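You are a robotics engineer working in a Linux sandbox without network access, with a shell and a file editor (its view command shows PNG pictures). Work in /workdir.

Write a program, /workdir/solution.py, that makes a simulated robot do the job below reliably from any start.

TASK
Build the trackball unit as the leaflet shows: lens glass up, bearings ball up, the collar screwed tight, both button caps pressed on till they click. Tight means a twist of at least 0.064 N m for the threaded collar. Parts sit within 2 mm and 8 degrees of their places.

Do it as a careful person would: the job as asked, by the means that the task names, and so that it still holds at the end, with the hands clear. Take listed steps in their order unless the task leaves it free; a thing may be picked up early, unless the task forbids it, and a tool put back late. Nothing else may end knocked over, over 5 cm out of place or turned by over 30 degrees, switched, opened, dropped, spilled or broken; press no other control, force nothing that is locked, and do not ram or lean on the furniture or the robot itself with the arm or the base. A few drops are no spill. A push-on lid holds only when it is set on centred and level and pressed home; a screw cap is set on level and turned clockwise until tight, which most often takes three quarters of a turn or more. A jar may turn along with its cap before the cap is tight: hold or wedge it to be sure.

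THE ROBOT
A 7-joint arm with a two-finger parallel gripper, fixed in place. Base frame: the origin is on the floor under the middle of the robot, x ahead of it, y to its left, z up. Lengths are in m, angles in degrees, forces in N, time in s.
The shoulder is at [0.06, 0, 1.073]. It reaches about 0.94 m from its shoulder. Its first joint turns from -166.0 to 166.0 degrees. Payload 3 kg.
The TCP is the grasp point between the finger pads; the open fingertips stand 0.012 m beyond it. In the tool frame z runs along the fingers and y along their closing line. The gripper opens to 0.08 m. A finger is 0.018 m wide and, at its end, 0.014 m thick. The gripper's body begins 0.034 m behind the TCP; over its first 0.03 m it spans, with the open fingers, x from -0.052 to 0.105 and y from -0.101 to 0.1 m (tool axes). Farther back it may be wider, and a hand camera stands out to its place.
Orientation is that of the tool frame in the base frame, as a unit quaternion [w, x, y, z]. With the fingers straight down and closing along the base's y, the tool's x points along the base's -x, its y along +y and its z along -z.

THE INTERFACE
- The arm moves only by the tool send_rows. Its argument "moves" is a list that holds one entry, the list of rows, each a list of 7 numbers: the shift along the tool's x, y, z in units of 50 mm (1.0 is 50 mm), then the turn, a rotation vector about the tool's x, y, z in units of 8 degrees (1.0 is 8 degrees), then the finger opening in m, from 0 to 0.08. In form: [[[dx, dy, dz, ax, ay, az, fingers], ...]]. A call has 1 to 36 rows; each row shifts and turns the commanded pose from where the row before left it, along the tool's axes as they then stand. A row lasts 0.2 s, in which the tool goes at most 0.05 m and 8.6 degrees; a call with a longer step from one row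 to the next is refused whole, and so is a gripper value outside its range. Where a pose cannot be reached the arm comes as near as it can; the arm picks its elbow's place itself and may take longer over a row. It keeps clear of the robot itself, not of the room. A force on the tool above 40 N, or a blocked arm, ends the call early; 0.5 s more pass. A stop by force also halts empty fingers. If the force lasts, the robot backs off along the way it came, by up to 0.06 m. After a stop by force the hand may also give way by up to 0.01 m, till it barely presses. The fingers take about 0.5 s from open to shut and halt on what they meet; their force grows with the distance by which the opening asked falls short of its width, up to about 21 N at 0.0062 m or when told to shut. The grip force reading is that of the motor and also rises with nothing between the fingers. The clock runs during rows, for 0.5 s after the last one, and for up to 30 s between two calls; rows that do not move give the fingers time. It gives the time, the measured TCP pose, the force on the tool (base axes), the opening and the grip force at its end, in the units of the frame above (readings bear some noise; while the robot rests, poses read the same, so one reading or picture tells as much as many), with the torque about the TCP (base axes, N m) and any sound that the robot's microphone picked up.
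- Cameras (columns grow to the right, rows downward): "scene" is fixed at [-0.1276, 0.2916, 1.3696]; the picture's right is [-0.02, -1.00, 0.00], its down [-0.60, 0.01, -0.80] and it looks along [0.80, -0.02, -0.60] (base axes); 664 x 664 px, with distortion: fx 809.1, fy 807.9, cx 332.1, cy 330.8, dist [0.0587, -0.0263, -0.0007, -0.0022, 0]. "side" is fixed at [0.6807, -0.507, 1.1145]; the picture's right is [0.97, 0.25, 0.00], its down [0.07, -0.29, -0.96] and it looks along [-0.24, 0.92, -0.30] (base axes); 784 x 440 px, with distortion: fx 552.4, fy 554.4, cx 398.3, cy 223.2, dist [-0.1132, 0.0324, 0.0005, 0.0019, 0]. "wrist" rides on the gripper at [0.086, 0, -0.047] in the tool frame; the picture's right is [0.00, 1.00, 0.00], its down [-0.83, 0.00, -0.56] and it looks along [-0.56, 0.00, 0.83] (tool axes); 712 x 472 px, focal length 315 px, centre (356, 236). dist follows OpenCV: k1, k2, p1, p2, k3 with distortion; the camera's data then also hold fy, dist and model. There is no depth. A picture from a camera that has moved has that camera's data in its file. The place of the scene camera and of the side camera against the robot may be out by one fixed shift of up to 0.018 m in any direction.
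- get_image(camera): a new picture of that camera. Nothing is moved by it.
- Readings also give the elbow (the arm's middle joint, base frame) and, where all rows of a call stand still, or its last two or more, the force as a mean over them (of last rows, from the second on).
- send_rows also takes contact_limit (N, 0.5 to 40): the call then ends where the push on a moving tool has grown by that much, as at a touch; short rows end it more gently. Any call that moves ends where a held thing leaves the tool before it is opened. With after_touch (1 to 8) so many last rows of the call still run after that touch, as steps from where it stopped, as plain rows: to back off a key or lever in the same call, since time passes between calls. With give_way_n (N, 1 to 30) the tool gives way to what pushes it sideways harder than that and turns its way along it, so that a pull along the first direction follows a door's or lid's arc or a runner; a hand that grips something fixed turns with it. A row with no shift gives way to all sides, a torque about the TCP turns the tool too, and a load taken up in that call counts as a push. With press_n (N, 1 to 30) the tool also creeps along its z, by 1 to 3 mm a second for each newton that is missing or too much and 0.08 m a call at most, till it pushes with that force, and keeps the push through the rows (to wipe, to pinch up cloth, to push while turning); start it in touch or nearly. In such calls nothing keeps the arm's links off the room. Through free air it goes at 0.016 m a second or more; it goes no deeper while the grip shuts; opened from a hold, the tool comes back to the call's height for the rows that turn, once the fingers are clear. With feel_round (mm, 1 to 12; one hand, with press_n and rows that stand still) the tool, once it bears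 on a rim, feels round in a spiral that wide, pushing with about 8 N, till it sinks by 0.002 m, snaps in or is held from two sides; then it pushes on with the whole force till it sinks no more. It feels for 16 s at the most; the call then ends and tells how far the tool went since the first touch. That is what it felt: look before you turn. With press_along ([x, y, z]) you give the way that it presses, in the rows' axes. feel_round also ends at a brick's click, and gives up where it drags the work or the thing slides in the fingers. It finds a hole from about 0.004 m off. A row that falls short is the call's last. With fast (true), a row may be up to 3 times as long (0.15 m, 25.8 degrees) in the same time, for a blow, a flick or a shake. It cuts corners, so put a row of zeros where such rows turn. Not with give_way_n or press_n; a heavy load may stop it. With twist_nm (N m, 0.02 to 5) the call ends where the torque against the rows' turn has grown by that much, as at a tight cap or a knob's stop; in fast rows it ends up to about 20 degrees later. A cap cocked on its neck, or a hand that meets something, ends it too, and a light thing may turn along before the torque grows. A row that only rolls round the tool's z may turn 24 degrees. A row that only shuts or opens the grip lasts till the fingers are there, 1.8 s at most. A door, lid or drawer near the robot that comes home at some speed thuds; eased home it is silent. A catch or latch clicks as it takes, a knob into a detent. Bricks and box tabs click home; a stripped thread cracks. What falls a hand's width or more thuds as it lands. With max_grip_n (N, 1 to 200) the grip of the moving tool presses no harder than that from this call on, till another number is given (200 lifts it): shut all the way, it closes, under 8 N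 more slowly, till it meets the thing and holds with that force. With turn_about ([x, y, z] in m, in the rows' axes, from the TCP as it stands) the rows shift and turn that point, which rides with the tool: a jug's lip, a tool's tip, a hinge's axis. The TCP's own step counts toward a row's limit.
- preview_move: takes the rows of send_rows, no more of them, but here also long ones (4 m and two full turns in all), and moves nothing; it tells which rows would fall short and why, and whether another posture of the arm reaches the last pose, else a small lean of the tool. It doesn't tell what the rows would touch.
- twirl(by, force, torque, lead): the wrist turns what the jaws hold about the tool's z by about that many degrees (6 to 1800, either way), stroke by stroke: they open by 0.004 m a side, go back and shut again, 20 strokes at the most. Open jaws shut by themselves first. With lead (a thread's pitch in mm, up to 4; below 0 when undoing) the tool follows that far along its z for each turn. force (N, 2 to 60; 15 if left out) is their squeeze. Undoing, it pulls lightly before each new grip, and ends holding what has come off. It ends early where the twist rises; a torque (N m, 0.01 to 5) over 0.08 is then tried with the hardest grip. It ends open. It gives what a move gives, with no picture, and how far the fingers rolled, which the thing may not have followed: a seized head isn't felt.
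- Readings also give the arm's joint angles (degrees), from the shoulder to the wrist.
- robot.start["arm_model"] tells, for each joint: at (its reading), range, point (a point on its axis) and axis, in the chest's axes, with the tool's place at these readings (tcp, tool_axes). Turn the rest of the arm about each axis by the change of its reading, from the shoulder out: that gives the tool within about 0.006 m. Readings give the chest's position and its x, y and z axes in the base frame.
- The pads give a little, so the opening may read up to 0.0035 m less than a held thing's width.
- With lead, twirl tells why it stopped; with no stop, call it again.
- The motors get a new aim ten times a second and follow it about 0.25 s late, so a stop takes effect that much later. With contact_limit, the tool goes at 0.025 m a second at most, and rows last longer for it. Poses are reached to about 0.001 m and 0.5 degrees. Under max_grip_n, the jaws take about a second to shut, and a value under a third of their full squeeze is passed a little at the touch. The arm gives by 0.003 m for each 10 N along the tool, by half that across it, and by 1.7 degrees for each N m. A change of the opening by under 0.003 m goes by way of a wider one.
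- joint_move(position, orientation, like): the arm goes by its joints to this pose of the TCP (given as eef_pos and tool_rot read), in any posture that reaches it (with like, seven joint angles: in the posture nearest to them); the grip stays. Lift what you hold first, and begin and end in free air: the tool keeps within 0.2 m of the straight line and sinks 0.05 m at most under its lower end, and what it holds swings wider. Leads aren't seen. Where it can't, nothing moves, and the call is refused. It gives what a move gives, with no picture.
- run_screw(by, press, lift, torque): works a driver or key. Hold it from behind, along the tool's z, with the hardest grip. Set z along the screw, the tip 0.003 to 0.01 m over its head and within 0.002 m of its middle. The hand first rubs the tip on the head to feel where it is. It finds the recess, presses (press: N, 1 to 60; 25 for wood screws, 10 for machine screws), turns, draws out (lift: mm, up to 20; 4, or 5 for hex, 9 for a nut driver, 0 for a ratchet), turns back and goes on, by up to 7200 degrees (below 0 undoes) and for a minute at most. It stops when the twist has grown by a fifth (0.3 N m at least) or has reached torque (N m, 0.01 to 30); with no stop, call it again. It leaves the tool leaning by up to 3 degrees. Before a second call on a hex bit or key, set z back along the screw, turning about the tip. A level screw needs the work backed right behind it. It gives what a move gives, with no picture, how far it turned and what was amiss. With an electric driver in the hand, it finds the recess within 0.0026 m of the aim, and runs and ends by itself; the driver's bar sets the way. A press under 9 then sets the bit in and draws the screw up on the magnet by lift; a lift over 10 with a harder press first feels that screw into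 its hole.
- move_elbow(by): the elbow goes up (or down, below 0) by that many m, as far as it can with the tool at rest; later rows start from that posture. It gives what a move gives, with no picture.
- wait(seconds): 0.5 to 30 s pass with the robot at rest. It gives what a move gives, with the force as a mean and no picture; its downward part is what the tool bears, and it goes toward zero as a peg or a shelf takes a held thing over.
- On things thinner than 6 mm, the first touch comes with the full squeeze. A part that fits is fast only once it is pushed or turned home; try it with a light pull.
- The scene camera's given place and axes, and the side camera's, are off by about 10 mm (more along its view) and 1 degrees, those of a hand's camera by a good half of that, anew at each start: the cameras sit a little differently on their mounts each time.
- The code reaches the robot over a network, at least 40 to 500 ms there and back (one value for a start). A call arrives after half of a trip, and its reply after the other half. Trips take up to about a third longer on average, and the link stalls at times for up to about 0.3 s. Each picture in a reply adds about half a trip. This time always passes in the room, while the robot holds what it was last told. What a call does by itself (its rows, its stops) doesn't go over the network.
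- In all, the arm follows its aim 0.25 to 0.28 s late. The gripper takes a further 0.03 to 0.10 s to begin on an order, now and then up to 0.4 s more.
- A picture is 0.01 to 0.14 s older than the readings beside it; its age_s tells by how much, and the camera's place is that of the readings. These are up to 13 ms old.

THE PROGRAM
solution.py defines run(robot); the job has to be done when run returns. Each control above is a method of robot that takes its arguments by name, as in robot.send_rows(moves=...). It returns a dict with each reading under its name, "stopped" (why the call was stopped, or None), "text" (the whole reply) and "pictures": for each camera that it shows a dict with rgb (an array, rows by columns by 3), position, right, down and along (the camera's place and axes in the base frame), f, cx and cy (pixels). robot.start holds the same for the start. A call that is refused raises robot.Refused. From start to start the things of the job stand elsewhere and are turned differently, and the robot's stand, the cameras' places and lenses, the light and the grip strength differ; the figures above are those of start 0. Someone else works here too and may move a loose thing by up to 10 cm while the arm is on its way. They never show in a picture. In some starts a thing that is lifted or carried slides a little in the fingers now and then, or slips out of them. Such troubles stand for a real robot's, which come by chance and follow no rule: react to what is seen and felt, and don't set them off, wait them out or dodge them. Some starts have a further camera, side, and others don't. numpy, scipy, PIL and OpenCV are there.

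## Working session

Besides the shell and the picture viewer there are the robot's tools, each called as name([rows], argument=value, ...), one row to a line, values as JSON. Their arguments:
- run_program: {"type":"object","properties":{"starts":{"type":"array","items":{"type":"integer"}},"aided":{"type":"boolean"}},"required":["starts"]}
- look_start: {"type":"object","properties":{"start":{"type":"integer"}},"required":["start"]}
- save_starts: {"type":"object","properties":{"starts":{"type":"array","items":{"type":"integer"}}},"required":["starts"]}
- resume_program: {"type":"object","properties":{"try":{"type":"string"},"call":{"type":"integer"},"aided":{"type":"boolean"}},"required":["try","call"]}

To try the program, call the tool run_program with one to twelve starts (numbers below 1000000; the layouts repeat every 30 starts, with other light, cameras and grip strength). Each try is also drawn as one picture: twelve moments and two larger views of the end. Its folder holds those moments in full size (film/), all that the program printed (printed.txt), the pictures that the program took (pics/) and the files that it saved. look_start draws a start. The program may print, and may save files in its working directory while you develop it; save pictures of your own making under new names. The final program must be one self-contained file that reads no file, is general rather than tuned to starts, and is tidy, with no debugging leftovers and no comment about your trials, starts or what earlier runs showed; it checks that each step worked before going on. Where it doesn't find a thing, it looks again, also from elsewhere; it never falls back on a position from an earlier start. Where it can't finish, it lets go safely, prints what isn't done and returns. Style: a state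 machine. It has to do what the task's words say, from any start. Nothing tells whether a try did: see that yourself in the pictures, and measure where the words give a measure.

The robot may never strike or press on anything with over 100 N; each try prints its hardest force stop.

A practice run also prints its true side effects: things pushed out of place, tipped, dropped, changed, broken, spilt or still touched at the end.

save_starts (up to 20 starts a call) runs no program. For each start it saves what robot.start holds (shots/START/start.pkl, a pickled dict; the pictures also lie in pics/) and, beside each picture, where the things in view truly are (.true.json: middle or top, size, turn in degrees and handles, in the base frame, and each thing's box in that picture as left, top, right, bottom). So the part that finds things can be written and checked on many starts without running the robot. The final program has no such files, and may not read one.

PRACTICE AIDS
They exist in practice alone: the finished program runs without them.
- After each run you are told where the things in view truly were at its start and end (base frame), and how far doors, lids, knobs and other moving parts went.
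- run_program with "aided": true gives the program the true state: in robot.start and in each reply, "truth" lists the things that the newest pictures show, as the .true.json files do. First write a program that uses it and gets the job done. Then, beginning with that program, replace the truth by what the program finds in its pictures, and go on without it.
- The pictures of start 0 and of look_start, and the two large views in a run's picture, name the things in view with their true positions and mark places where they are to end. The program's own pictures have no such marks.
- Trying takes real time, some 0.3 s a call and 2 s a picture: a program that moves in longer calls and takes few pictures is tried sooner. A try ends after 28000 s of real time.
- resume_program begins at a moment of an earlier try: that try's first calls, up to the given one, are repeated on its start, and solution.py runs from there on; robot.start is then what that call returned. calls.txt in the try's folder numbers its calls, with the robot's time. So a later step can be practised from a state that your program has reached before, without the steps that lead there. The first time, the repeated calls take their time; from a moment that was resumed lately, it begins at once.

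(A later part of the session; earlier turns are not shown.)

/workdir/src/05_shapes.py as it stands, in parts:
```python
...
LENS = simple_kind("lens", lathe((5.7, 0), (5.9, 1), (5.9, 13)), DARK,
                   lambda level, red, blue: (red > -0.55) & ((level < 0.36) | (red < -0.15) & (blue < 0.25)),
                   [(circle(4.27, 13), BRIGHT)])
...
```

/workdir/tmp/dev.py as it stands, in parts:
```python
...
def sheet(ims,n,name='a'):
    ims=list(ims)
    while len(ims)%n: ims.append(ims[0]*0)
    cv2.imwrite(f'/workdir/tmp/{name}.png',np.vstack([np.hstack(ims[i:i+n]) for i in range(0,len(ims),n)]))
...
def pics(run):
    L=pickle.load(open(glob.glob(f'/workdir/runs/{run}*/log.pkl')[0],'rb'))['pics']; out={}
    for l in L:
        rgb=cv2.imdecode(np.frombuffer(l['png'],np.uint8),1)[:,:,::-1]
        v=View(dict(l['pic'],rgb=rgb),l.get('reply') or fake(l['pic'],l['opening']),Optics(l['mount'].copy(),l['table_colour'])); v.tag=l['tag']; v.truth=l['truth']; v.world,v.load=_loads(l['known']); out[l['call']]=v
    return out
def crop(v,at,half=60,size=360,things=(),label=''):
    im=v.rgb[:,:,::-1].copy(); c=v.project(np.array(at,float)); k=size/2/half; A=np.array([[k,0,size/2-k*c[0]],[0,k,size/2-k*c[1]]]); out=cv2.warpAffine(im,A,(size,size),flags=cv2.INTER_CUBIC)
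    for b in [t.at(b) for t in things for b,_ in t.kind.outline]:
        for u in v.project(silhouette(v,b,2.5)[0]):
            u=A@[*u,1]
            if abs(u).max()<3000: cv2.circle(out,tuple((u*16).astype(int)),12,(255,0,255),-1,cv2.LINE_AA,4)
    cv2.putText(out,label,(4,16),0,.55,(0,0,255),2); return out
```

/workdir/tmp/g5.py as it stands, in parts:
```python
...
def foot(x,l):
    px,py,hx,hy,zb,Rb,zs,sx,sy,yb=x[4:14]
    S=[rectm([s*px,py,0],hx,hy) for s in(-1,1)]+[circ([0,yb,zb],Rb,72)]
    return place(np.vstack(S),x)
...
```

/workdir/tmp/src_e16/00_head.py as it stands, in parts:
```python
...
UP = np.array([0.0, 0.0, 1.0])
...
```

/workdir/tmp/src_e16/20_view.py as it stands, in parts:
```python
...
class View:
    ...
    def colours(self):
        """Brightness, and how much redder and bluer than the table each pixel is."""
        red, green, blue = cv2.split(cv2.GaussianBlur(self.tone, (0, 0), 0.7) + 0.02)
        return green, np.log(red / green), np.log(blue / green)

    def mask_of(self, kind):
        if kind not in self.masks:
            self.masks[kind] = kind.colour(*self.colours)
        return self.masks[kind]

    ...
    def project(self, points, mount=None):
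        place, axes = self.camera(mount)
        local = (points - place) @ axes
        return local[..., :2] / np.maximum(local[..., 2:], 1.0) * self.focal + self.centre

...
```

run_program(starts=[90,92,93,94,95,96,97,98,74,75,77,85], aided=true)

```text
start 90: the program ran to its end; ended at 1144 s after 468 calls; force stops 0; side effects: none; picture: runs/032_start90/film.png
truly, at the start (base frame, m): weighted foot middle [0.545, 0.311, 0.757], turned -52.0 degrees; blue sensor board middle [0.435, 0.516, 0.755], turned -22.0 degrees; bearing carrier middle [0.651, 0.224, 0.747], turned 173.0 degrees; lens barrel middle [0.408, 0.433, 0.751], turned 70.0 degrees; ball bearing unit middle [0.397, 0.292, 0.748], turned -163.0 degrees; ball bearing unit middle [0.549, 0.204, 0.748], turned 12.0 degrees; ball bearing unit middle [0.42, 0.27, 0.748], turned 105.0 degrees; red ball middle [0.364, 0.368, 0.757], turned 116.0 degrees; threaded collar middle [0.718, 0.269, 0.766], turned 57.0 degrees; button cap middle [0.759, 0.098, 0.746], turned -60.0 degrees; button cap middle [0.641, 0.374, 0.746], turned 42.0 degrees; small parts tray middle [0.446, 0.468, 0.746], turned -42.0 degrees; leaflet middle [0.734, 0.487, 0.873], turned -50.0 degrees
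truly, at the end (base frame, m): weighted foot middle [0.544, 0.312, 0.757], turned -52.0 degrees; blue sensor board middle [0.544, 0.312, 0.766], turned -52.0 degrees; bearing carrier middle [0.544, 0.312, 0.772], turned -52.0 degrees; lens barrel middle [0.481, 0.374, 0.755], turned 35.0 degrees; ball bearing unit middle [0.546, 0.298, 0.782], turned -153.0 degrees; ball bearing unit middle [0.555, 0.32, 0.782], turned 8.0 degrees; ball bearing unit middle [0.532, 0.317, 0.782], turned 100.0 degrees; red ball middle [0.544, 0.311, 0.801], turned 100.0 degrees; threaded collar middle [0.544, 0.312, 0.782], turned 49.0 degrees; button cap middle [0.515, 0.349, 0.763], turned -52.0 degrees; button cap middle [0.573, 0.275, 0.763], turned -52.0 degrees; small parts tray middle [0.446, 0.468, 0.746], turned -42.0 degrees; leaflet middle [0.734, 0.487, 0.873], turned -50.0 degrees
insert: DROP at row 6
insert: DROP at row 13
insert: DROP at row 20
insert: DROP at row 10
The trackball unit is built.

start 92: the program ran to its end; ended at 887 s after 436 calls; force stops 0; side effects: none; picture: runs/032_start92/film.png
truly, at the start (base frame, m): weighted foot middle [0.482, 0.445, 0.757], turned -70.0 degrees; blue sensor board middle [0.321, 0.699, 0.755], turned -23.0 degrees; bearing carrier middle [0.664, 0.422, 0.747], turned -20.0 degrees; lens barrel middle [0.357, 0.429, 0.747], turned 179.0 degrees; ball bearing unit middle [0.423, 0.714, 0.748], turned 59.0 degrees; ball bearing unit middle [0.536, 0.518, 0.748], turned -9.0 degrees; ball bearing unit middle [0.402, 0.338, 0.748], turned 32.0 degrees; red ball middle [0.585, 0.501, 0.757], turned -177.0 degrees; threaded collar middle [0.286, 0.508, 0.766], turned -147.0 degrees; button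 cap middle [0.659, 0.28, 0.746], turned 49.0 degrees; button cap middle [0.528, 0.574, 0.746], turned -68.0 degrees
truly, at the end (base frame, m): weighted foot middle [0.482, 0.445, 0.757], turned -71.0 degrees; blue sensor board middle [0.482, 0.445, 0.766], turned -71.0 degrees; bearing carrier middle [0.482, 0.445, 0.772], turned -71.0 degrees; lens barrel middle [0.482, 0.445, 0.775], turned -147.0 degrees; ball bearing unit middle [0.479, 0.432, 0.782], turned 75.0 degrees; ball bearing unit middle [0.494, 0.449, 0.782], turned -11.0 degrees; ball bearing unit middle [0.472, 0.453, 0.782], turned -15.0 degrees; red ball middle [0.482, 0.445, 0.801], turned 167.0 degrees; threaded collar middle [0.482, 0.445, 0.782], turned -148.0 degrees; button cap middle [0.467, 0.49, 0.763], turned 109.0 degrees; button cap middle [0.497, 0.401, 0.764], turned -70.0 degrees; leaflet middle [0.639, 0.681, 0.873], turned -45.0 degrees; small parts tray middle [0.331, 0.651, 0.746], turned -43.0 degrees
insert: DROP at row 11
insert: DROP at row 7
insert: DROP at row 15
insert: DROP at row 10
The trackball unit is built.

start 93: the program ran to its end; ended at 1795 s after 744 calls; force stops 0; side effects: tb button orange is still touched; picture: runs/032_start93/film.png
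truly, at the start (base frame, m): weighted foot middle [0.472, 0.493, 0.757], turned -137.0 degrees; blue sensor board middle [0.342, 0.649, 0.755], turned -22.0 degrees; bearing carrier middle [0.35, 0.422, 0.747], turned 1.0 degrees; lens barrel middle [0.288, 0.478, 0.747], turned -50.0 degrees; ball bearing unit middle [0.557, 0.281, 0.748], turned -119.0 degrees; ball bearing unit middle [0.611, 0.307, 0.748], turned -101.0 degrees; ball bearing unit middle [0.556, 0.481, 0.748], turned -66.0 degrees; red ball middle [0.364, 0.53, 0.761], turned 112.0 degrees; threaded collar middle [0.516, 0.365, 0.766], turned -101.0 degrees; button cap middle [0.606, 0.438, 0.746], turned 41.0 degrees; button cap middle [0.778, 0.289, 0.746], turned -16.0 degrees
truly, at the end (base frame, m): weighted foot middle [0.473, 0.494, 0.757], turned -144.0 degrees; blue sensor board middle [0.473, 0.494, 0.766], turned -144.0 degrees; bearing carrier middle [0.473, 0.494, 0.772], turned -144.0 degrees; lens barrel middle [0.473, 0.494, 0.775], turned -54.0 degrees; ball bearing unit middle [0.479, 0.507, 0.782], turned -133.0 degrees; ball bearing unit middle [0.46, 0.493, 0.782], turned -111.0 degrees; ball bearing unit middle [0.481, 0.483, 0.782], turned 24.0 degrees; red ball middle [0.473, 0.494, 0.802], turned 112.0 degrees; threaded collar middle [0.473, 0.494, 0.782], turned -106.0 degrees; button cap middle [0.606, 0.438, 0.746], turned 41.0 degrees; button cap middle [0.437, 0.466, 0.804], turned 36.0 degrees; small parts tray middle [0.354, 0.601, 0.746], turned -42.0 degrees; leaflet middle [0.686, 0.585, 0.873], turned -47.0 degrees
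insert: DROP at row 18
insert: DROP at row 14
insert: DROP at row 28
insert: the orange cap does not go in
insert: the orange cap does not go in
insert: the orange cap does not go in
insert: the orange cap does not go in
insert: the orange cap does not go in
insert: the orange cap does not go in
Traceback (most recent call last):
  File "solution.py", line 2126, in run
    try: b.run(getattr(b, first))
         ~~~~~^^^^^^^^^^^^^^^^^^^
  File "solution.py", line 1659, in run
    state = state()
  File "solution.py", line 2112, in g
    try: return f()
                ~^^
  File "solution.py", line 1802, in insert
    if self.press_on(goal) if step.kind in CAPS else self.peck(goal):
       ~~~~~~~~~~~~~^^^^^^
  File "solution.py", line 1846, in press_on
    arm.settle(entry.shifted(UP), within=0.35)
    ~~~~~~~~~~^^^^^^^^^^^^^^^^^^^^^^^^^^^^^^^^
  File "solution.py", line 426, in settle
    self.glide(goal.shifted(4 * UP), rest=2)
    ~~~~~~~~~~^^^^^^^^^^^^^^^^^^^^^^^^^^^^^^
  File "solution.py", line 403, in glide
    stopped = self.move(*poses, **options)
  File "solution.py", line 396, in move
    stopped = self.send(rows + [[0] * 6 + [self.opening / 1000]] * rest, **options)
  File "solution.py", line 379, in send
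    self.reply = self.robot.send_rows(moves=[batch], max_grip_n=self.squeeze, **options)
                 ~~~~~~~~~~~~~~~~~~~~^^^^^^^^^^^^^^^^^^^^^^^^^^^^^^^^^^^^^^^^^^^^^^^^^^^
  File "solution.py", line 2080, in call
    if FAULTS and s.n - s.since > 420: raise KeyboardInterrupt
                                       ^^^^^^^^^^^^^^^^^^^^^^^
KeyboardInterrupt

start 94: the program ran to its end; ended at 1325 s after 505 calls; force stops 0; side effects: none; picture: runs/032_start94/film.png
truly, at the start (base frame, m): weighted foot middle [0.522, 0.343, 0.757], turned 67.0 degrees; blue sensor board middle [0.414, 0.6, 0.755], turned -27.0 degrees; bearing carrier middle [0.528, 0.155, 0.747], turned 23.0 degrees; lens barrel middle [0.456, 0.481, 0.751], turned 45.0 degrees; ball bearing unit middle [0.33, 0.349, 0.748], turned -48.0 degrees; ball bearing unit middle [0.272, 0.626, 0.748], turned -118.0 degrees; ball bearing unit middle [0.365, 0.389, 0.748], turned 79.0 degrees; red ball middle [0.311, 0.694, 0.757], turned -50.0 degrees; threaded collar middle [0.61, 0.26, 0.766], turned 179.0 degrees; button cap middle [0.59, 0.108, 0.746], turned -108.0 degrees; button cap middle [0.809, 0.167, 0.746], turned -164.0 degrees
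truly, at the end (base frame, m): weighted foot middle [0.522, 0.343, 0.757], turned 67.0 degrees; blue sensor board middle [0.521, 0.343, 0.766], turned 67.0 degrees; bearing carrier middle [0.522, 0.343, 0.773], turned 67.0 degrees; lens barrel middle [0.507, 0.372, 0.762], turned -128.0 degrees; ball bearing unit middle [0.33, 0.349, 0.748], turned -48.0 degrees; ball bearing unit middle [0.272, 0.626, 0.748], turned -118.0 degrees; ball bearing unit middle [0.365, 0.389, 0.748], turned 79.0 degrees; red ball middle [0.311, 0.694, 0.757], turned -50.0 degrees; threaded collar middle [0.61, 0.26, 0.766], turned 179.0 degrees; button cap middle [0.59, 0.108, 0.746], turned -108.0 degrees; button cap middle [0.809, 0.167, 0.746], turned -164.0 degrees; small parts tray middle [0.421, 0.551, 0.746], turned -47.0 degrees; leaflet middle [0.674, 0.575, 0.873], turned -45.0 degrees
insert: DROP at row 7
insert: DROP at row 14
Not fitted: lens, bearing, bearing, bearing, ball, collar, orange cap, white cap

start 95: the program ran to its end; ended at 1016 s after 416 calls; force stops 1, the hardest at 40 N; side effects: none; picture: runs/032_start95/film.png
truly, at the start (base frame, m): weighted foot middle [0.39, 0.586, 0.757], turned 165.0 degrees; blue sensor board middle [0.093, 0.543, 0.755], turned 28.0 degrees; bearing carrier middle [0.705, 0.452, 0.747], turned 84.0 degrees; lens barrel middle [0.126, 0.742, 0.747], turned 97.0 degrees; ball bearing unit middle [0.34, 0.496, 0.748], turned -30.0 degrees; ball bearing unit middle [0.413, 0.494, 0.748], turned 138.0 degrees; ball bearing unit middle [0.268, 0.645, 0.748], turned -168.0 degrees; red ball middle [0.544, 0.579, 0.757], turned -20.0 degrees; threaded collar middle [0.547, 0.423, 0.766], turned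 -78.0 degrees; button cap middle [0.32, 0.404, 0.746], turned -73.0 degrees; button cap middle [0.499, 0.513, 0.746], turned 16.0 degrees; small parts tray middle [0.137, 0.521, 0.746], turned 8.0 degrees
truly, at the end (base frame, m): weighted foot middle [0.39, 0.586, 0.757], turned 145.0 degrees; blue sensor board middle [0.39, 0.585, 0.766], turned 145.0 degrees; bearing carrier middle [0.39, 0.585, 0.772], turned 145.0 degrees; lens barrel middle [0.389, 0.585, 0.775], turned 90.0 degrees; ball bearing unit middle [0.403, 0.584, 0.782], turned -44.0 degrees; ball bearing unit middle [0.382, 0.574, 0.782], turned 123.0 degrees; ball bearing unit middle [0.384, 0.597, 0.782], turned 44.0 degrees; red ball middle [0.39, 0.585, 0.801], turned -39.0 degrees; threaded collar middle [0.39, 0.586, 0.782], turned -98.0 degrees; button cap middle [0.428, 0.559, 0.763], turned -35.0 degrees; button cap middle [0.351, 0.612, 0.763], turned 145.0 degrees; leaflet middle [0.37, 0.784, 0.873], turned 0.0 degrees; small parts tray middle [0.137, 0.521, 0.746], turned 8.0 degrees
insert: DROP at row 18
insert: DROP at row 22
insert: DROP at row 5
insert: DROP at row 12
The trackball unit is built.

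start 96: the program ran to its end; ended at 1292 s after 577 calls; force stops 0; side effects: none; picture: runs/032_start96/film.png
truly, at the start (base frame, m): weighted foot middle [0.55, 0.383, 0.757], turned 92.0 degrees; blue sensor board middle [0.317, 0.699, 0.755], turned -25.0 degrees; bearing carrier middle [0.3, 0.455, 0.747], turned 135.0 degrees; lens barrel middle [0.398, 0.738, 0.747], turned -162.0 degrees; ball bearing unit middle [0.279, 0.582, 0.748], turned 40.0 degrees; ball bearing unit middle [0.512, 0.619, 0.748], turned 158.0 degrees; ball bearing unit middle [0.296, 0.785, 0.748], turned 148.0 degrees; red ball middle [0.246, 0.663, 0.761], turned -69.0 degrees; threaded collar middle [0.421, 0.442, 0.766], turned 5.0 degrees; button cap middle [0.709, 0.299, 0.746], turned -44.0 degrees; button cap middle [0.628, 0.187, 0.746], turned -140.0 degrees; small parts tray middle [0.325, 0.651, 0.746], turned -45.0 degrees
truly, at the end (base frame, m): weighted foot middle [0.551, 0.385, 0.757], turned 85.0 degrees; blue sensor board middle [0.55, 0.385, 0.766], turned 85.0 degrees; bearing carrier middle [0.55, 0.385, 0.772], turned 85.0 degrees; lens barrel middle [0.55, 0.385, 0.775], turned 164.0 degrees; ball bearing unit middle [0.558, 0.396, 0.782], turned 21.0 degrees; ball bearing unit middle [0.537, 0.386, 0.782], turned 119.0 degrees; ball bearing unit middle [0.556, 0.373, 0.782], turned 121.0 degrees; red ball middle [0.55, 0.385, 0.801], turned -73.0 degrees; threaded collar middle [0.551, 0.385, 0.782], turned 17.0 degrees; button cap middle [0.547, 0.338, 0.763], turned 85.0 degrees; button cap middle [0.555, 0.431, 0.763], turned -95.0 degrees; leaflet middle [0.639, 0.681, 0.873], turned -45.0 degrees; small parts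 tray middle [0.325, 0.651, 0.746], turned -45.0 degrees
insert: DROP at row 31
insert: DROP at row 23
pick: the bearing is not where it was
insert: DROP at row 15
insert: DROP at row 19
The trackball unit is built.

start 97: the program ran to its end; ended at 1634 s after 665 calls; force stops 0; side effects: none; picture: runs/032_start97/film.png
truly, at the start (base frame, m): weighted foot middle [0.553, 0.527, 0.757], turned -115.0 degrees; blue sensor board middle [0.363, 0.679, 0.755], turned -22.0 degrees; bearing carrier middle [0.781, 0.234, 0.747], turned 131.0 degrees; lens barrel middle [0.516, 0.381, 0.747], turned -32.0 degrees; ball bearing unit middle [0.464, 0.628, 0.752], turned -29.0 degrees; ball bearing unit middle [0.427, 0.459, 0.748], turned 98.0 degrees; ball bearing unit middle [0.456, 0.706, 0.748], turned 139.0 degrees; red ball middle [0.58, 0.374, 0.757], turned 139.0 degrees; threaded collar middle [0.65, 0.419, 0.766], turned 58.0 degrees; button cap middle [0.601, 0.295, 0.746], turned -180.0 degrees; button cap middle [0.684, 0.491, 0.746], turned -101.0 degrees
truly, at the end (base frame, m): weighted foot middle [0.553, 0.527, 0.757], turned -115.0 degrees; blue sensor board middle [0.553, 0.527, 0.766], turned -114.0 degrees; bearing carrier middle [0.485, 0.411, 0.747], turned -116.0 degrees; lens barrel middle [0.553, 0.527, 0.775], turned -34.0 degrees; ball bearing unit middle [0.707, 0.312, 0.748], turned -119.0 degrees; ball bearing unit middle [0.484, 0.424, 0.756], turned 90.0 degrees; ball bearing unit middle [0.474, 0.404, 0.756], turned 119.0 degrees; red ball middle [0.58, 0.374, 0.757], turned 139.0 degrees; threaded collar middle [0.65, 0.419, 0.766], turned 58.0 degrees; button cap middle [0.601, 0.295,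 0.746], turned -180.0 degrees; button cap middle [0.684, 0.491, 0.746], turned -101.0 degrees; leaflet middle [0.71, 0.681, 0.873], turned -45.0 degrees
insert: stopped in row 4: the held thing left the tool; the commanded pose is now the measured one
pick: stopped in row 9: the held thing left the tool; the commanded pose is now the measured one
insert: DROP at row 30
insert: the foot is not where it was
insert: the foot is not where it was
insert: the foot is not where it was
insert: the foot is not where it was
insert: the foot is not where it was
insert: the foot is not where it was
insert: the foot is not where it was
insert: the foot is not where it was
insert: the foot is not where it was
insert: the foot is not where it was
insert: the foot is not where it was
insert: the foot is not where it was
insert: the foot is not where it was
Not fitted: bearing, bearing, bearing, ball, collar, orange cap, white cap

start 98: the program ran to its end; ended at 933 s after 398 calls; force stops 0; side effects: none; picture: runs/032_start98/film.png
truly, at the start (base frame, m): weighted foot middle [0.603, 0.522, 0.757], turned 172.0 degrees; blue sensor board middle [0.365, 0.654, 0.755], turned -23.0 degrees; bearing carrier middle [0.726, 0.157, 0.747], turned -177.0 degrees; lens barrel middle [0.434, 0.784, 0.747], turned 3.0 degrees; ball bearing unit middle [0.541, 0.447, 0.748], turned 32.0 degrees; ball bearing unit middle [0.666, 0.445, 0.748], turned 63.0 degrees; ball bearing unit middle [0.47, 0.513, 0.748], turned -66.0 degrees; red ball middle [0.31, 0.768, 0.757], turned 52.0 degrees; threaded collar middle [0.464, 0.425, 0.766], turned -34.0 degrees; button cap middle [0.653, 0.307, 0.746], turned 26.0 degrees; button cap middle [0.718, 0.285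, 0.746], turned -16.0 degrees; small parts tray middle [0.376, 0.606, 0.746], turned -43.0 degrees
truly, at the end (base frame, m): weighted foot middle [0.593, 0.513, 0.757], turned 172.0 degrees; blue sensor board middle [0.593, 0.513, 0.766], turned 172.0 degrees; bearing carrier middle [0.593, 0.512, 0.772], turned 172.0 degrees; lens barrel middle [0.593, 0.512, 0.775], turned -13.0 degrees; ball bearing unit middle [0.6, 0.526, 0.784], turned -7.0 degrees; ball bearing unit middle [0.591, 0.5, 0.782], turned 67.0 degrees; ball bearing unit middle [0.47, 0.513, 0.748], turned -66.0 degrees; red ball middle [0.31, 0.768, 0.757], turned 52.0 degrees; threaded collar middle [0.464, 0.425, 0.766], turned -34.0 degrees; button cap middle [0.653, 0.307, 0.746], turned 26.0 degrees; button cap middle [0.718, 0.285, 0.746], turned -16.0 degrees; small parts tray middle [0.376, 0.606, 0.746], turned -43.0 degrees; leaflet middle [0.71, 0.681, 0.873], turned -45.0 degrees
insert: stopped in row 13: the held thing left the tool; the commanded pose is now the measured one
insert: DROP at row 20
pick: the bearing cannot be gripped where it is
pick: the bearing cannot be gripped where it is
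pick: the bearing cannot be gripped where it is
pick: the bearing cannot be gripped where it is
pick: the bearing cannot be gripped where it is
pick: the bearing cannot be gripped where it is
pick: the bearing cannot be gripped where it is
pick: the bearing cannot be gripped where it is
pick: the bearing cannot be gripped where it is
pick: the bearing cannot be gripped where it is
pick: the bearing cannot be gripped where it is
pick: the bearing cannot be gripped where it is
pick: the bearing cannot be gripped where it is
pick: the bearing cannot be gripped where it is
pick: the bearing cannot be gripped where it is
pick: the bearing cannot be gripped where it is
pick: the bearing cannot be gripped where it is
Not fitted: bearing, bearing, ball, collar, orange cap, white cap

start 74: the program ran to its end; ended at 1204 s after 551 calls; force stops 0; side effects: none; picture: runs/032_start74/film.png
truly, at the start (base frame, m): weighted foot middle [0.842, -0.176, 0.757], turned 167.0 degrees; blue sensor board middle [0.842, 0.134, 0.755], turned -60.0 degrees; bearing carrier middle [0.7, -0.095, 0.747], turned 77.0 degrees; lens barrel middle [0.635, -0.113, 0.747], turned -149.0 degrees; ball bearing unit middle [0.669, -0.22, 0.748], turned -19.0 degrees; ball bearing unit middle [0.765, -0.059, 0.748], turned 64.0 degrees; ball bearing unit middle [0.876, -0.094, 0.748], turned 4.0 degrees; red ball middle [0.679, -0.005, 0.757], turned 12.0 degrees; threaded collar middle [0.725, -0.263, 0.766], turned 11.0 degrees; button cap middle [0.825, -0.328, 0.746], turned -110.0 degrees; button cap middle [0.828, -0.058, 0.746], turned -64.0 degrees
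truly, at the end (base frame, m): weighted foot middle [0.783, -0.167, 0.757], turned 141.0 degrees; blue sensor board middle [0.783, -0.167, 0.766], turned 140.0 degrees; bearing carrier middle [0.782, -0.167, 0.772], turned 141.0 degrees; lens barrel middle [0.782, -0.167, 0.775], turned -164.0 degrees; ball bearing unit middle [0.796, -0.169, 0.782], turned 154.0 degrees; ball bearing unit middle [0.774, -0.177, 0.782], turned 62.0 degrees; ball bearing unit middle [0.778, -0.154, 0.782], turned -51.0 degrees; red ball middle [0.782, -0.167, 0.802], turned 22.0 degrees; threaded collar middle [0.783, -0.167, 0.782], turned -57.0 degrees; button cap middle [0.819, -0.196, 0.763], turned -37.0 degrees; button cap middle [0.746, -0.137, 0.763], turned 141.0 degrees; leaflet middle [1.029, -0.129, 0.873], turned -90.0 degrees; small parts tray middle [0.822, 0.09, 0.746], turned -80.0 degrees
insert: DROP at row 21
pick: the carrier is not where it was
insert: DROP at row 7
insert: DROP at row 21
put_aside: the spot is not free
insert: DROP at row 15
The trackball unit is built.

start 75: the program ran to its end; ended at 1273 s after 558 calls; force stops 0; side effects: none; picture: runs/032_start75/film.png
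truly, at the start (base frame, m): weighted foot middle [0.575, 0.423, 0.757], turned 123.0 degrees; blue sensor board middle [0.455, 0.66, 0.755], turned -27.0 degrees; bearing carrier middle [0.6, 0.219, 0.747], turned 125.0 degrees; lens barrel middle [0.531, 0.288, 0.747], turned -12.0 degrees; ball bearing unit middle [0.644, 0.275, 0.748], turned 40.0 degrees; ball bearing unit middle [0.687, 0.433, 0.748], turned -75.0 degrees; ball bearing unit middle [0.538, 0.526, 0.745], turned -136.0 degrees; red ball middle [0.497, 0.356, 0.757], turned -174.0 degrees; threaded collar middle [0.736, 0.257, 0.766], turned -149.0 degrees; button cap middle [0.773, 0.193, 0.746], turned 85.0 degrees; button cap middle [0.701, 0.369, 0.746], turned 26.0 degrees
truly, at the end (base frame, m): weighted foot middle [0.574, 0.421, 0.757], turned 121.0 degrees; blue sensor board middle [0.574, 0.421, 0.766], turned 121.0 degrees; bearing carrier middle [0.574, 0.421, 0.772], turned 120.0 degrees; lens barrel middle [0.574, 0.421, 0.775], turned -75.0 degrees; ball bearing unit middle [0.586, 0.414, 0.782], turned 64.0 degrees; ball bearing unit middle [0.563, 0.414, 0.782], turned -71.0 degrees; ball bearing unit middle [0.574, 0.435, 0.782], turned -97.0 degrees; red ball middle [0.574, 0.421, 0.801], turned -173.0 degrees; threaded collar middle [0.574, 0.421, 0.782], turned -147.0 degrees; button cap middle [0.599, 0.381, 0.763], turned 121.0 degrees; button cap middle [0.55, 0.462, 0.763], turned 121.0 degrees; small parts tray middle [0.462, 0.612, 0.746], turned -47.0 degrees; leaflet middle [0.792, 0.586, 0.873], turned -46.0 degrees
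insert: DROP at row 19
insert: DROP at row 15
insert: DROP at row 4
insert: DROP at row 16
The trackball unit is built.

start 77: the program ran to its end; ended at 1601 s after 674 calls; force stops 0; side effects: none; picture: runs/032_start77/film.png
truly, at the start (base frame, m): weighted foot middle [0.621, 0.404, 0.757], turned 151.0 degrees; blue sensor board middle [0.358, 0.58, 0.755], turned -24.0 degrees; bearing carrier middle [0.473, 0.346, 0.747], turned -30.0 degrees; lens barrel middle [0.342, 0.412, 0.747], turned 104.0 degrees; ball bearing unit middle [0.44, 0.438, 0.748], turned -116.0 degrees; ball bearing unit middle [0.531, 0.385, 0.748], turned 67.0 degrees; ball bearing unit middle [0.524, 0.526, 0.748], turned -87.0 degrees; red ball middle [0.324, 0.505, 0.761], turned -33.0 degrees; threaded collar middle [0.739, 0.207, 0.766], turned -137.0 degrees; button cap middle [0.801, 0.301, 0.746], turned -99.0 degrees; button cap middle [0.75, 0.362, 0.746], turned -109.0 degrees; small parts tray middle [0.367, 0.532, 0.746], turned -44.0 degrees
truly, at the end (base frame, m): weighted foot middle [0.621, 0.406, 0.757], turned 151.0 degrees; blue sensor board middle [0.62, 0.406, 0.766], turned 151.0 degrees; bearing carrier middle [0.62, 0.405, 0.772], turned 151.0 degrees; lens barrel middle [0.586, 0.406, 0.763], turned 95.0 degrees; ball bearing unit middle [0.613, 0.417, 0.782], turned -125.0 degrees; ball bearing unit middle [0.614, 0.394, 0.782], turned 72.0 degrees; ball bearing unit middle [0.633, 0.406, 0.782], turned -82.0 degrees; red ball middle [0.62, 0.405, 0.802], turned -36.0 degrees; threaded collar middle [0.621, 0.406, 0.782], turned -136.0 degrees; button cap middle [0.662, 0.383, 0.763], turned -29.0 degrees;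 button cap middle [0.579, 0.428, 0.763], turned -29.0 degrees; leaflet middle [0.745, 0.575, 0.873], turned -45.0 degrees; small parts tray middle [0.367, 0.532, 0.746], turned -44.0 degrees
insert: DROP at row 21
pick: the bearing is not where it was
insert: DROP at row 7
insert: DROP at row 12
insert: DROP at row 6
The trackball unit is built.

start 85: the program ran to its end; ended at 1536 s after 653 calls; force stops 1, the hardest at 40 N; side effects: none; picture: runs/032_start85/film.png
truly, at the start (base frame, m): weighted foot middle [0.559, 0.382, 0.757], turned -50.0 degrees; blue sensor board middle [0.34, 0.529, 0.755], turned -34.0 degrees; bearing carrier middle [0.56, 0.228, 0.747], turned -74.0 degrees; lens barrel middle [0.48, 0.517, 0.747], turned 170.0 degrees; ball bearing unit middle [0.468, 0.263, 0.748], turned -179.0 degrees; ball bearing unit middle [0.484, 0.301, 0.748], turned 161.0 degrees; ball bearing unit middle [0.314, 0.632, 0.748], turned -45.0 degrees; red ball middle [0.397, 0.429, 0.761], turned 111.0 degrees; threaded collar middle [0.689, 0.303, 0.766], turned -62.0 degrees; button cap middle [0.395, 0.339, 0.746], turned -9.0 degrees; button cap middle [0.708, 0.101, 0.746], turned -144.0 degrees; small parts tray middle [0.341, 0.48, 0.746], turned -54.0 degrees; leaflet middle [0.655, 0.567, 0.873], turned -45.0 degrees
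truly, at the end (base frame, m): weighted foot middle [0.56, 0.382, 0.757], turned -50.0 degrees; blue sensor board middle [0.56, 0.383, 0.766], turned -50.0 degrees; bearing carrier middle [0.559, 0.382, 0.772], turned -50.0 degrees; lens barrel middle [0.56, 0.382, 0.775], turned 156.0 degrees; ball bearing unit middle [0.57, 0.391, 0.782], turned 167.0 degrees; ball bearing unit middle [0.561, 0.369, 0.782], turned 113.0 degrees; ball bearing unit middle [0.547, 0.387, 0.782], turned -46.0 degrees; red ball middle [0.559, 0.382, 0.802], turned 111.0 degrees; threaded collar middle [0.56, 0.382, 0.782], turned -61.0 degrees; button cap middle [0.529, 0.418, 0.763], turned -50.0 degrees; button cap middle [0.59, 0.346, 0.763], turned -50.0 degrees; leaflet middle [0.655, 0.567, 0.873], turned -45.0 degrees; small parts tray middle [0.341, 0.48, 0.746], turned -54.0 degrees
insert: DROP at row 6
insert: DROP at row 16
insert: DROP at row 4
insert: DROP at row 18
The trackball unit is built.
```

```bash
cd /workdir; python3 tmp/drops.py 032; for s in 90 77 94; do grep "lens2" runs/032_start$s/dev.log | grep -v "   down\|refit\|>>" | cut -c1-130 | head -24; echo; done
```

```text
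032_start74 551 DONE
    board0 0+113 Wxfpi[D]RxfpfpirOK  @53 [1, -52, 12] tilt 26 
    carrier1 113+65 fp!Rxfpi[D]RxfpirOK  @140 [86, 56, 7] tilt 0 121 carrier is not where it was
    ball6 322+58 fpi[D]Ra!RaxfpirOK  @334 [-9, 231, 68] tilt 55 340 spot is not free
    orange cap8 451+60 fpi[D]RxfpfpirOK  @463 [76, 11, 15] tilt 32 
032_start75 558 DONE
    carrier1 55+97 fpi[D]RxfpxfpfpirOK  @67 [4, -5, 37] tilt 14 
    lens2 152+86 fpi[D]RxfpfpfpirOK  @164 [56, 77, 6] tilt 90 
    bearing5 300+65 fpfpfpirOK  
    ball6 365+42 fpi[D]RxfpirOK  @377 [-17, 100, 17] tilt 2 
    orange cap8 474+44 fpi[D]RxfpirOK  @486 [79, -65, 6] tilt 0 
    white cap9 518+39 fpirxhxOK  
032_start77 674 DONE
    lens2 81+251 fpi[D]RxsxffsxsxffsxffsxsxffsxffsxffsxffsxffsxsxffsxffsxOK  @93 [30, 17, 23] tilt 0 
    bearing4 363+45 fp!RxfpirOK  371 bearing is not where it was
    ball6 436+46 fpi[D]RxfpirOK  @448 [270, 50, 21] tilt 42 
    orange cap8 547+69 fpi[D]RxffpfpirOK  @559 [-87, 28, 10] tilt 90 
    white cap9 616+57 fpfpi[D]RxfpirOK  @645 [-86, 107, 6] tilt 0 
032_start85 653 DONE
    carrier1 49+50 fpi[D]RxfpirOK  @61 [105, -101, 7] tilt 0 
    lens2 99+292 fpi[D]RxfpfpfpffpfpffpfpffpfpffpfpfpirOK  @111 [86, 72, 6] tilt 90 
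    bearing3 391+43 fpi[D]RxfpirOK  @403 [3, -130, 5] tilt 90 
    bearing5 460+62 fpfpfpirOK  
    collar7 544+64 fpi[D]RxtrOK  @555 [0, 0, 47] tilt 0 
032_start90 468 DONE
    board0 0+124 Wfpi[D]RxsxffpfpirOK  @38 [-208, 30, 13] tilt 19 
    lens2 147+20 fpi[D]RxOK  @159 [-61, -11, 23] tilt 0 
    ball6 256+51 fpi[D]RaxfpirOK  @268 [141, -63, 65] tilt 29 
    white cap9 409+58 fpi[D]RxsxffpirOK  @422 [241, 33, 6] tilt 0 
032_start92 436 DONE
    bearing4 122+55 fpi[D]RxfpirOK  @135 [11, -56, 7] tilt 0 
    ball6 219+47 fpi[D]RxfpirOK  @231 [-12, 76, 16] tilt 38 
    orange cap8 328+50 fpfpi[D]RxhxOK  @357 [47, 0, 23] tilt 0 
    white cap9 378+57 fpi[D]RxfpirxOK  @390 [155, 84, 5] tilt 0 
032_start93 744 FAILED
    bearing3 103+22 fpi[D]RxOK  @115 [0, 13, 41] tilt 0 
    ball6 205+53 fpi[D]RaxfpirOK  @217 [-9, 220, 65] tilt 39 
    orange cap8 323+421 fpfpi[D]Rxfpi!Raxfpi!Raxfpi!Raxfpi!Raxfpi!Raxfpi!Raxffpfpfpi  @352 [95, 0, 5] tilt 180 400 orange cap does not go in|456 orange cap does not go in|510 orange cap does not go in|562 orange cap does not go in
032_start94 505 FAILED
    board0 0+83 Wfpi[D]RxsxfpirOK  @38 [156, 160, 6] tilt 0 
    lens2 109+396 fpi[D]Rxsxffsxffsxffsxffsxffsxffsxffsxffsxffsxffsxffsxffsxsxffsxffsxff  @121 [21, 25, 22] tilt 90 
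032_start95 416 DONE
    board0 0+91 Wfpi[D]RxfpfpirOK  @39 [80, 35, 11] tilt 22 
    bearing5 211+20 fpi[D]RxOK  @223 [11, -7, 42] tilt 0 
    ball6 231+44 fpi[D]RxfpirOK  @243 [-146, -33, 17] tilt 1 
    orange cap8 345+46 fpi[D]RxfpirOK  @357 [-240, -75, 6] tilt 0 
032_start96 577 DONE
    board0 0+106 Wfpi[D]RxfpxfpirOK  @39 [1, -12, 26] tilt 0 
    carrier1 106+22 fpi[D]RxOK  @120 [0, 1, 33] tilt 0 
    bearing4 196+60 fpfpfpirOK  
    bearing5 256+81 fp!RxsxfpfpirOK  264 bearing is not where it was
    collar7 361+63 fpi[D]RxtrOK  @372 [0, 0, 47] tilt 0 
    orange cap8 424+28 fpirxOK  
    white cap9 452+124 fpi[D]RxfpffpfpfpfpirOK  @464 [-86, 4, 6] tilt 180 
032_start97 665 FAILED
    board0 0+51 Wfpi[slip]RxOK  @43 [0, 0, 26] tilt 0 
    bearing3 103+562 fpirOKxfpi!Raxfpi!Raxfpi!Raxfpi!Raxfpi!Raxfpi!Raxfpi!Raxfpi!Raxfpi!Rax  284 foot is not where it was|315 foot is not where it was|348 foot is not where it was|380 foot is not where it was
    bearing4 125+137 fpirOKx  
    bearing5 149+103 fp[slip]Rxsxfpfpi[D]Rxfpx  @163 [-13, -401, 5] tilt 90 @215 [12, -7, 43] tilt 16 
032_start98 398 FAILED
    carrier1 66+57 fpi[slip]RxsxfpirOK  @78 [-181, 289, 7] tilt 0 
    bearing3 166+45 fpi[D]RxfpirOK  @178 [-1, -15, 45] tilt 90 
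    bearing4 211+187 fp!Rxfp!Rxfp!Rxfp!Rxfp!Rxfp!Rxfp!Rxfp!Rxfp!Rxfp!Rxfp!Rxfp!Rxfp!Rxfp!Rx  215 bearing cannot be gripped wher|226 bearing cannot be gripped wher|238 bearing cannot be gripped wher|249 bearing cannot be gripped wher
151 find_part:lens2 target [(np.float64(0.9163695427115599), np.float64(0.0))]
158 pick:lens2  take [-0.46, 0.01, 18.59] [0.15, -0.07] -139.96 s 0.93 w 11.20
159 insert:lens2 TROUBLE DROP at row 13
167 examine_foot:lens2 foot [0.21, -0.07, 0.0] -0.01 0.81
167 examine_foot:lens2 seen [-0.11, -0.03, -1.5] 0.23 0.02 0.60

85 find_part:lens2 target [(np.float64(0.8932070486799503), np.float64(0.0))]
92 pick:lens2  take [0.6, -0.01, 18.31] [0.32, 0.12] -136.47 s 0.93 w 11.10
93 insert:lens2 TROUBLE DROP at row 21
101 examine_foot:lens2 foot [-0.03, -0.27, 0.0] -0.06 0.84
101 examine_foot:lens2 seen [0.0, 0.0, 0.0] 0.00 0.00 0.17
112 examine_foot:lens2 foot [0.13, -0.03, 0.0] -0.04 0.89
112 examine_foot:lens2 seen [-0.31, -0.27, -0.25] 0.18 0.15 0.90
116 find_part:lens2 target []
128 examine_foot:lens2 foot [-0.08, 0.12, 0.0] 0.02 0.88
128 examine_foot:lens2 seen [0.0, 0.0, 0.0] 0.00 0.00 0.16
140 examine_foot:lens2 foot [0.06, 0.04, 0.0] 0.04 0.84
140 examine_foot:lens2 seen [-0.36, -0.21, -0.33] 0.16 0.05 0.85
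144 find_part:lens2 target []
158 examine_foot:lens2 foot [-0.14, -0.09, 0.0] 0.01 0.93
158 examine_foot:lens2 seen [-0.3, -0.24, -0.32] 0.20 0.02 0.91
164 find_part:lens2 target []
178 examine_foot:lens2 foot [-0.04, -0.04, 0.0] 0.00 0.92
178 examine_foot:lens2 seen [-0.02, -0.02, 9.52] 0.47 0.05 0.15
192 examine_foot:lens2 foot [0.09, 0.07, 0.0] 0.02 0.86
192 examine_foot:lens2 seen [-0.33, -0.24, -0.33] 0.17 -0.00 0.89
196 find_part:lens2 target []
208 examine_foot:lens2 foot [-0.02, 0.04, 0.0] -0.10 0.86
208 examine_foot:lens2 seen [-0.3, -0.31, -0.42] 0.35 0.11 0.86
216 find_part:lens2 target []

113 find_part:lens2 target [(np.float64(0.9499559567501528), np.float64(0.0))]
120 pick:lens2  take [-0.9, -0.01, 18.55] [0.15, 0.06] 128.79 s 0.89 w 11.10
121 insert:lens2 TROUBLE DROP at row 14
129 examine_foot:lens2 foot [0.09, -0.17, 0.0] -0.01 0.79
129 examine_foot:lens2 seen [-0.0, 0.03, 8.97] 0.15 -0.01 0.14
143 examine_foot:lens2 foot [0.11, 0.1, 0.0] 0.02 0.83
143 examine_foot:lens2 seen [-0.14, -0.23, -0.12] 0.13 -0.12 0.87
153 find_part:lens2 target []
171 examine_foot:lens2 foot [0.04, -0.18, 0.0] -0.00 0.84
171 examine_foot:lens2 seen [-0.08, -0.15, -0.36] 0.25 -0.10 0.92
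177 find_part:lens2 target []
201 examine_foot:lens2 foot [-0.15, 0.0, 0.0] 0.03 0.87
201 examine_foot:lens2 seen [-0.04, -0.1, -0.25] 0.13 -0.10 0.89
207 find_part:lens2 target []
219 examine_foot:lens2 foot [0.02, 0.04, 0.0] -0.02 0.85
219 examine_foot:lens2 seen [-0.07, -0.17, -0.45] 0.21 -0.10 0.91
225 find_part:lens2 target []
237 examine_foot:lens2 foot [-0.07, -0.01, 0.0] 0.00 0.88
237 examine_foot:lens2 seen [-0.08, -0.15, -0.39] 0.22 -0.11 0.92
243 find_part:lens2 target []
255 examine_foot:lens2 foot [0.08, 0.02, 0.0] 0.06 0.86
255 examine_foot:lens2 seen [-0.1, -0.15, -0.28] 0.20 -0.10 0.89
261 find_part:lens2 target []
271 examine_foot:lens2 foot [-0.06, -0.1, 0.0] -0.09 0.83
```

```bash
cd /workdir; cat > tmp/t36.py <<'E'
# t36.py name half run:call ... : crops around the true place of a thing (or the foot's middle top)
exec(open('/workdir/tmp/dev.py').read())
ims=[]; cache={}
for a in sys.argv[3:]:
    run,cs=a.split(':'); P=cache.setdefault(run,None) or pics(run); cache[run]=P
    for c in map(int,cs.split(',')):
        k=max(k for k in P if k<=c); v=P[k]
        if sys.argv[1]=='top': at=v.world.foot.at(UP*40)
        else:
            T=[t for t in v.truth if sys.argv[1] in t['name']]
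            if not T: continue
            at=min((np.array(t['centre'])*1000 for t in T),key=lambda p:np.linalg.norm(v.project(p)-v.centre))
        ims.append(crop(v,at,int(sys.argv[2]),260,[],f'{run[-2:]}:{k}'))
sheet(ims,6)
E
python3 tmp/t36.py lens 45 032_start90:163,165,167 032_start77:97,99,101,114,116 032_start94:125,127,129,153; cp tmp/a.png tmp/b.png;  python3 tmp/t36.py top 45 032_start90:163,165,167 032_start77:97,99,101 032_start94:125,127,129 032_start93:109,111,113
```

```text
(no output)
```

View /workdir/tmp/b.png

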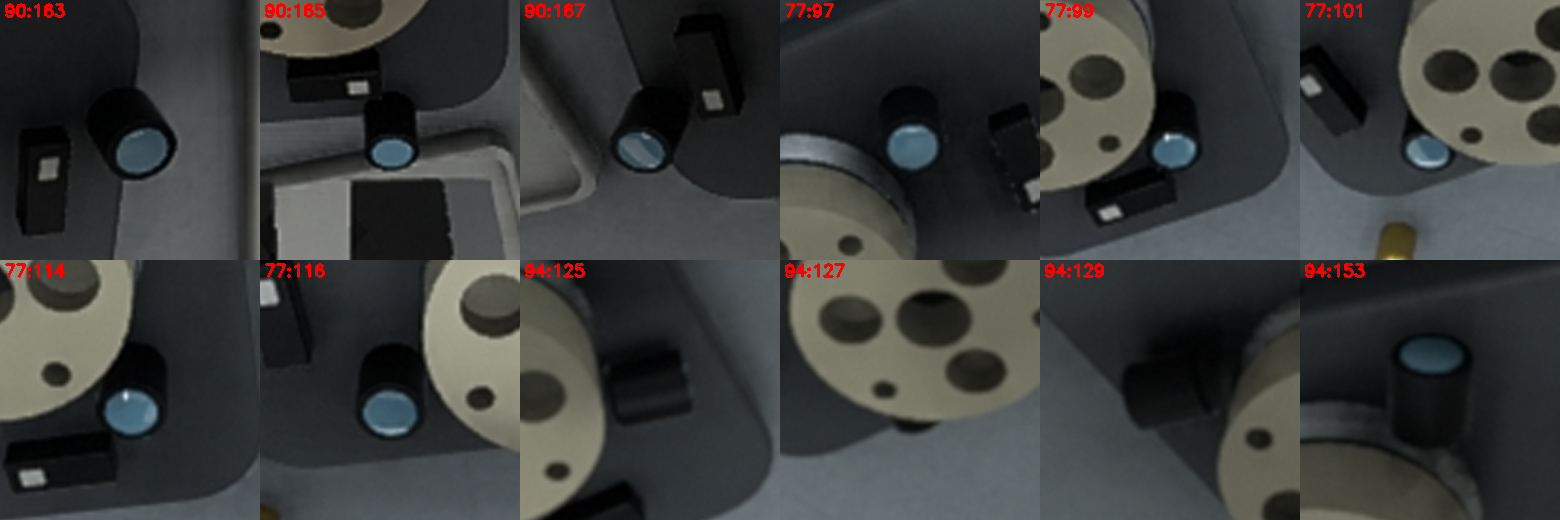

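View /workdir/tmp/a.png

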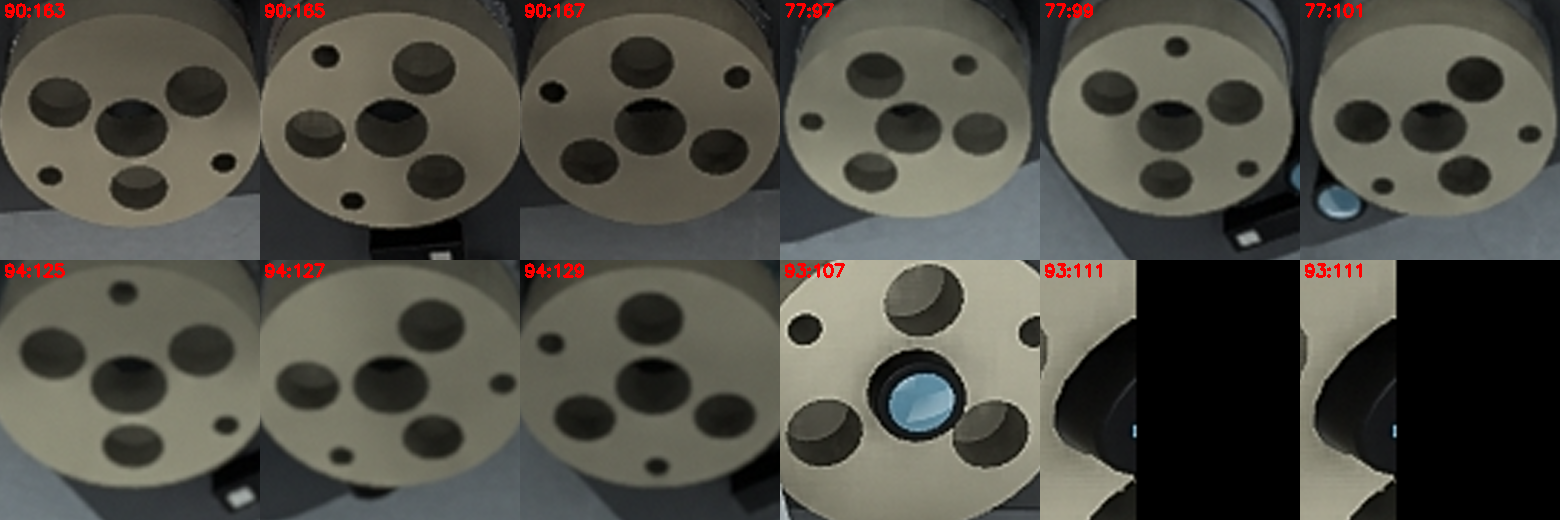

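```bash
cd /workdir; cat > tmp/t37.py <<'E'
exec(open('/workdir/tmp/dev.py').read())
ims=[]
def lens_mask(level,red,blue):
    around=cv2.resize(ndimage.percentile_filter(level[4::8,4::8],45,11),level.shape[::-1])
    return (red>-0.55)&((level<np.clip(0.62*around,0.1,0.36))|(red<-0.15)&(blue<0.25)&(level>0.4))
for a in '032_start90:163,165,167 032_start77:97,99,101,114,116 032_start94:125,129,153,151'.split():
    run,cs=a.split(':'); P=pics(run)
    for c in map(int,cs.split(',')):
        v=P[c]; T=[t for t in v.truth if 'lens' in t['name']]
        if not T: continue
        at=np.array(T[0]['centre'])*1000; u=v.project(at).astype(int); L=v.colours[0][max(u[1]-30,0):u[1]+30,max(u[0]-30,0):u[0]+30]
        print(run,c,np.percentile(L,[3,10,20,30,40,50,70]).round(2))
        m=np.dstack([v.mask_of(LENS)*255,lens_mask(*v.colours)*255,v.rgb[...,1]*2.5]).clip(0,255).astype(np.uint8)
        w=copy(v); w.rgb=m; ims.append(crop(w,at,60,260,[],f'{run[-2:]}:{c}'))
sheet(ims,6)
E
python3 tmp/t37.py
```

```text
032_start90 163 [0.04 0.1  0.17 0.21 0.25 0.42 0.71]
032_start90 165 [0.03 0.09 0.22 0.25 0.33 0.36 0.64]
032_start90 167 [0.03 0.09 0.16 0.27 0.33 0.38 0.54]
032_start77 97 [0.07 0.14 0.17 0.19 0.21 0.23 0.29]
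032_start77 99 [0.04 0.12 0.22 0.3  0.34 0.36 0.47]
032_start77 101 [0.12 0.25 0.31 0.41 0.47 0.62 0.84]
032_start77 114 [0.04 0.08 0.18 0.25 0.3  0.32 0.43]
032_start77 116 [0.05 0.15 0.25 0.28 0.31 0.33 0.53]
032_start94 125 [0.07 0.17 0.25 0.3  0.37 0.41 0.46]
032_start94 129 [0.06 0.08 0.12 0.17 0.24 0.31 0.46]
032_start94 153 [0.11 0.14 0.17 0.2  0.25 0.27 0.33]
032_start94 151 [0.12 0.23 0.3  0.36 0.65 0.69 1.01]
```

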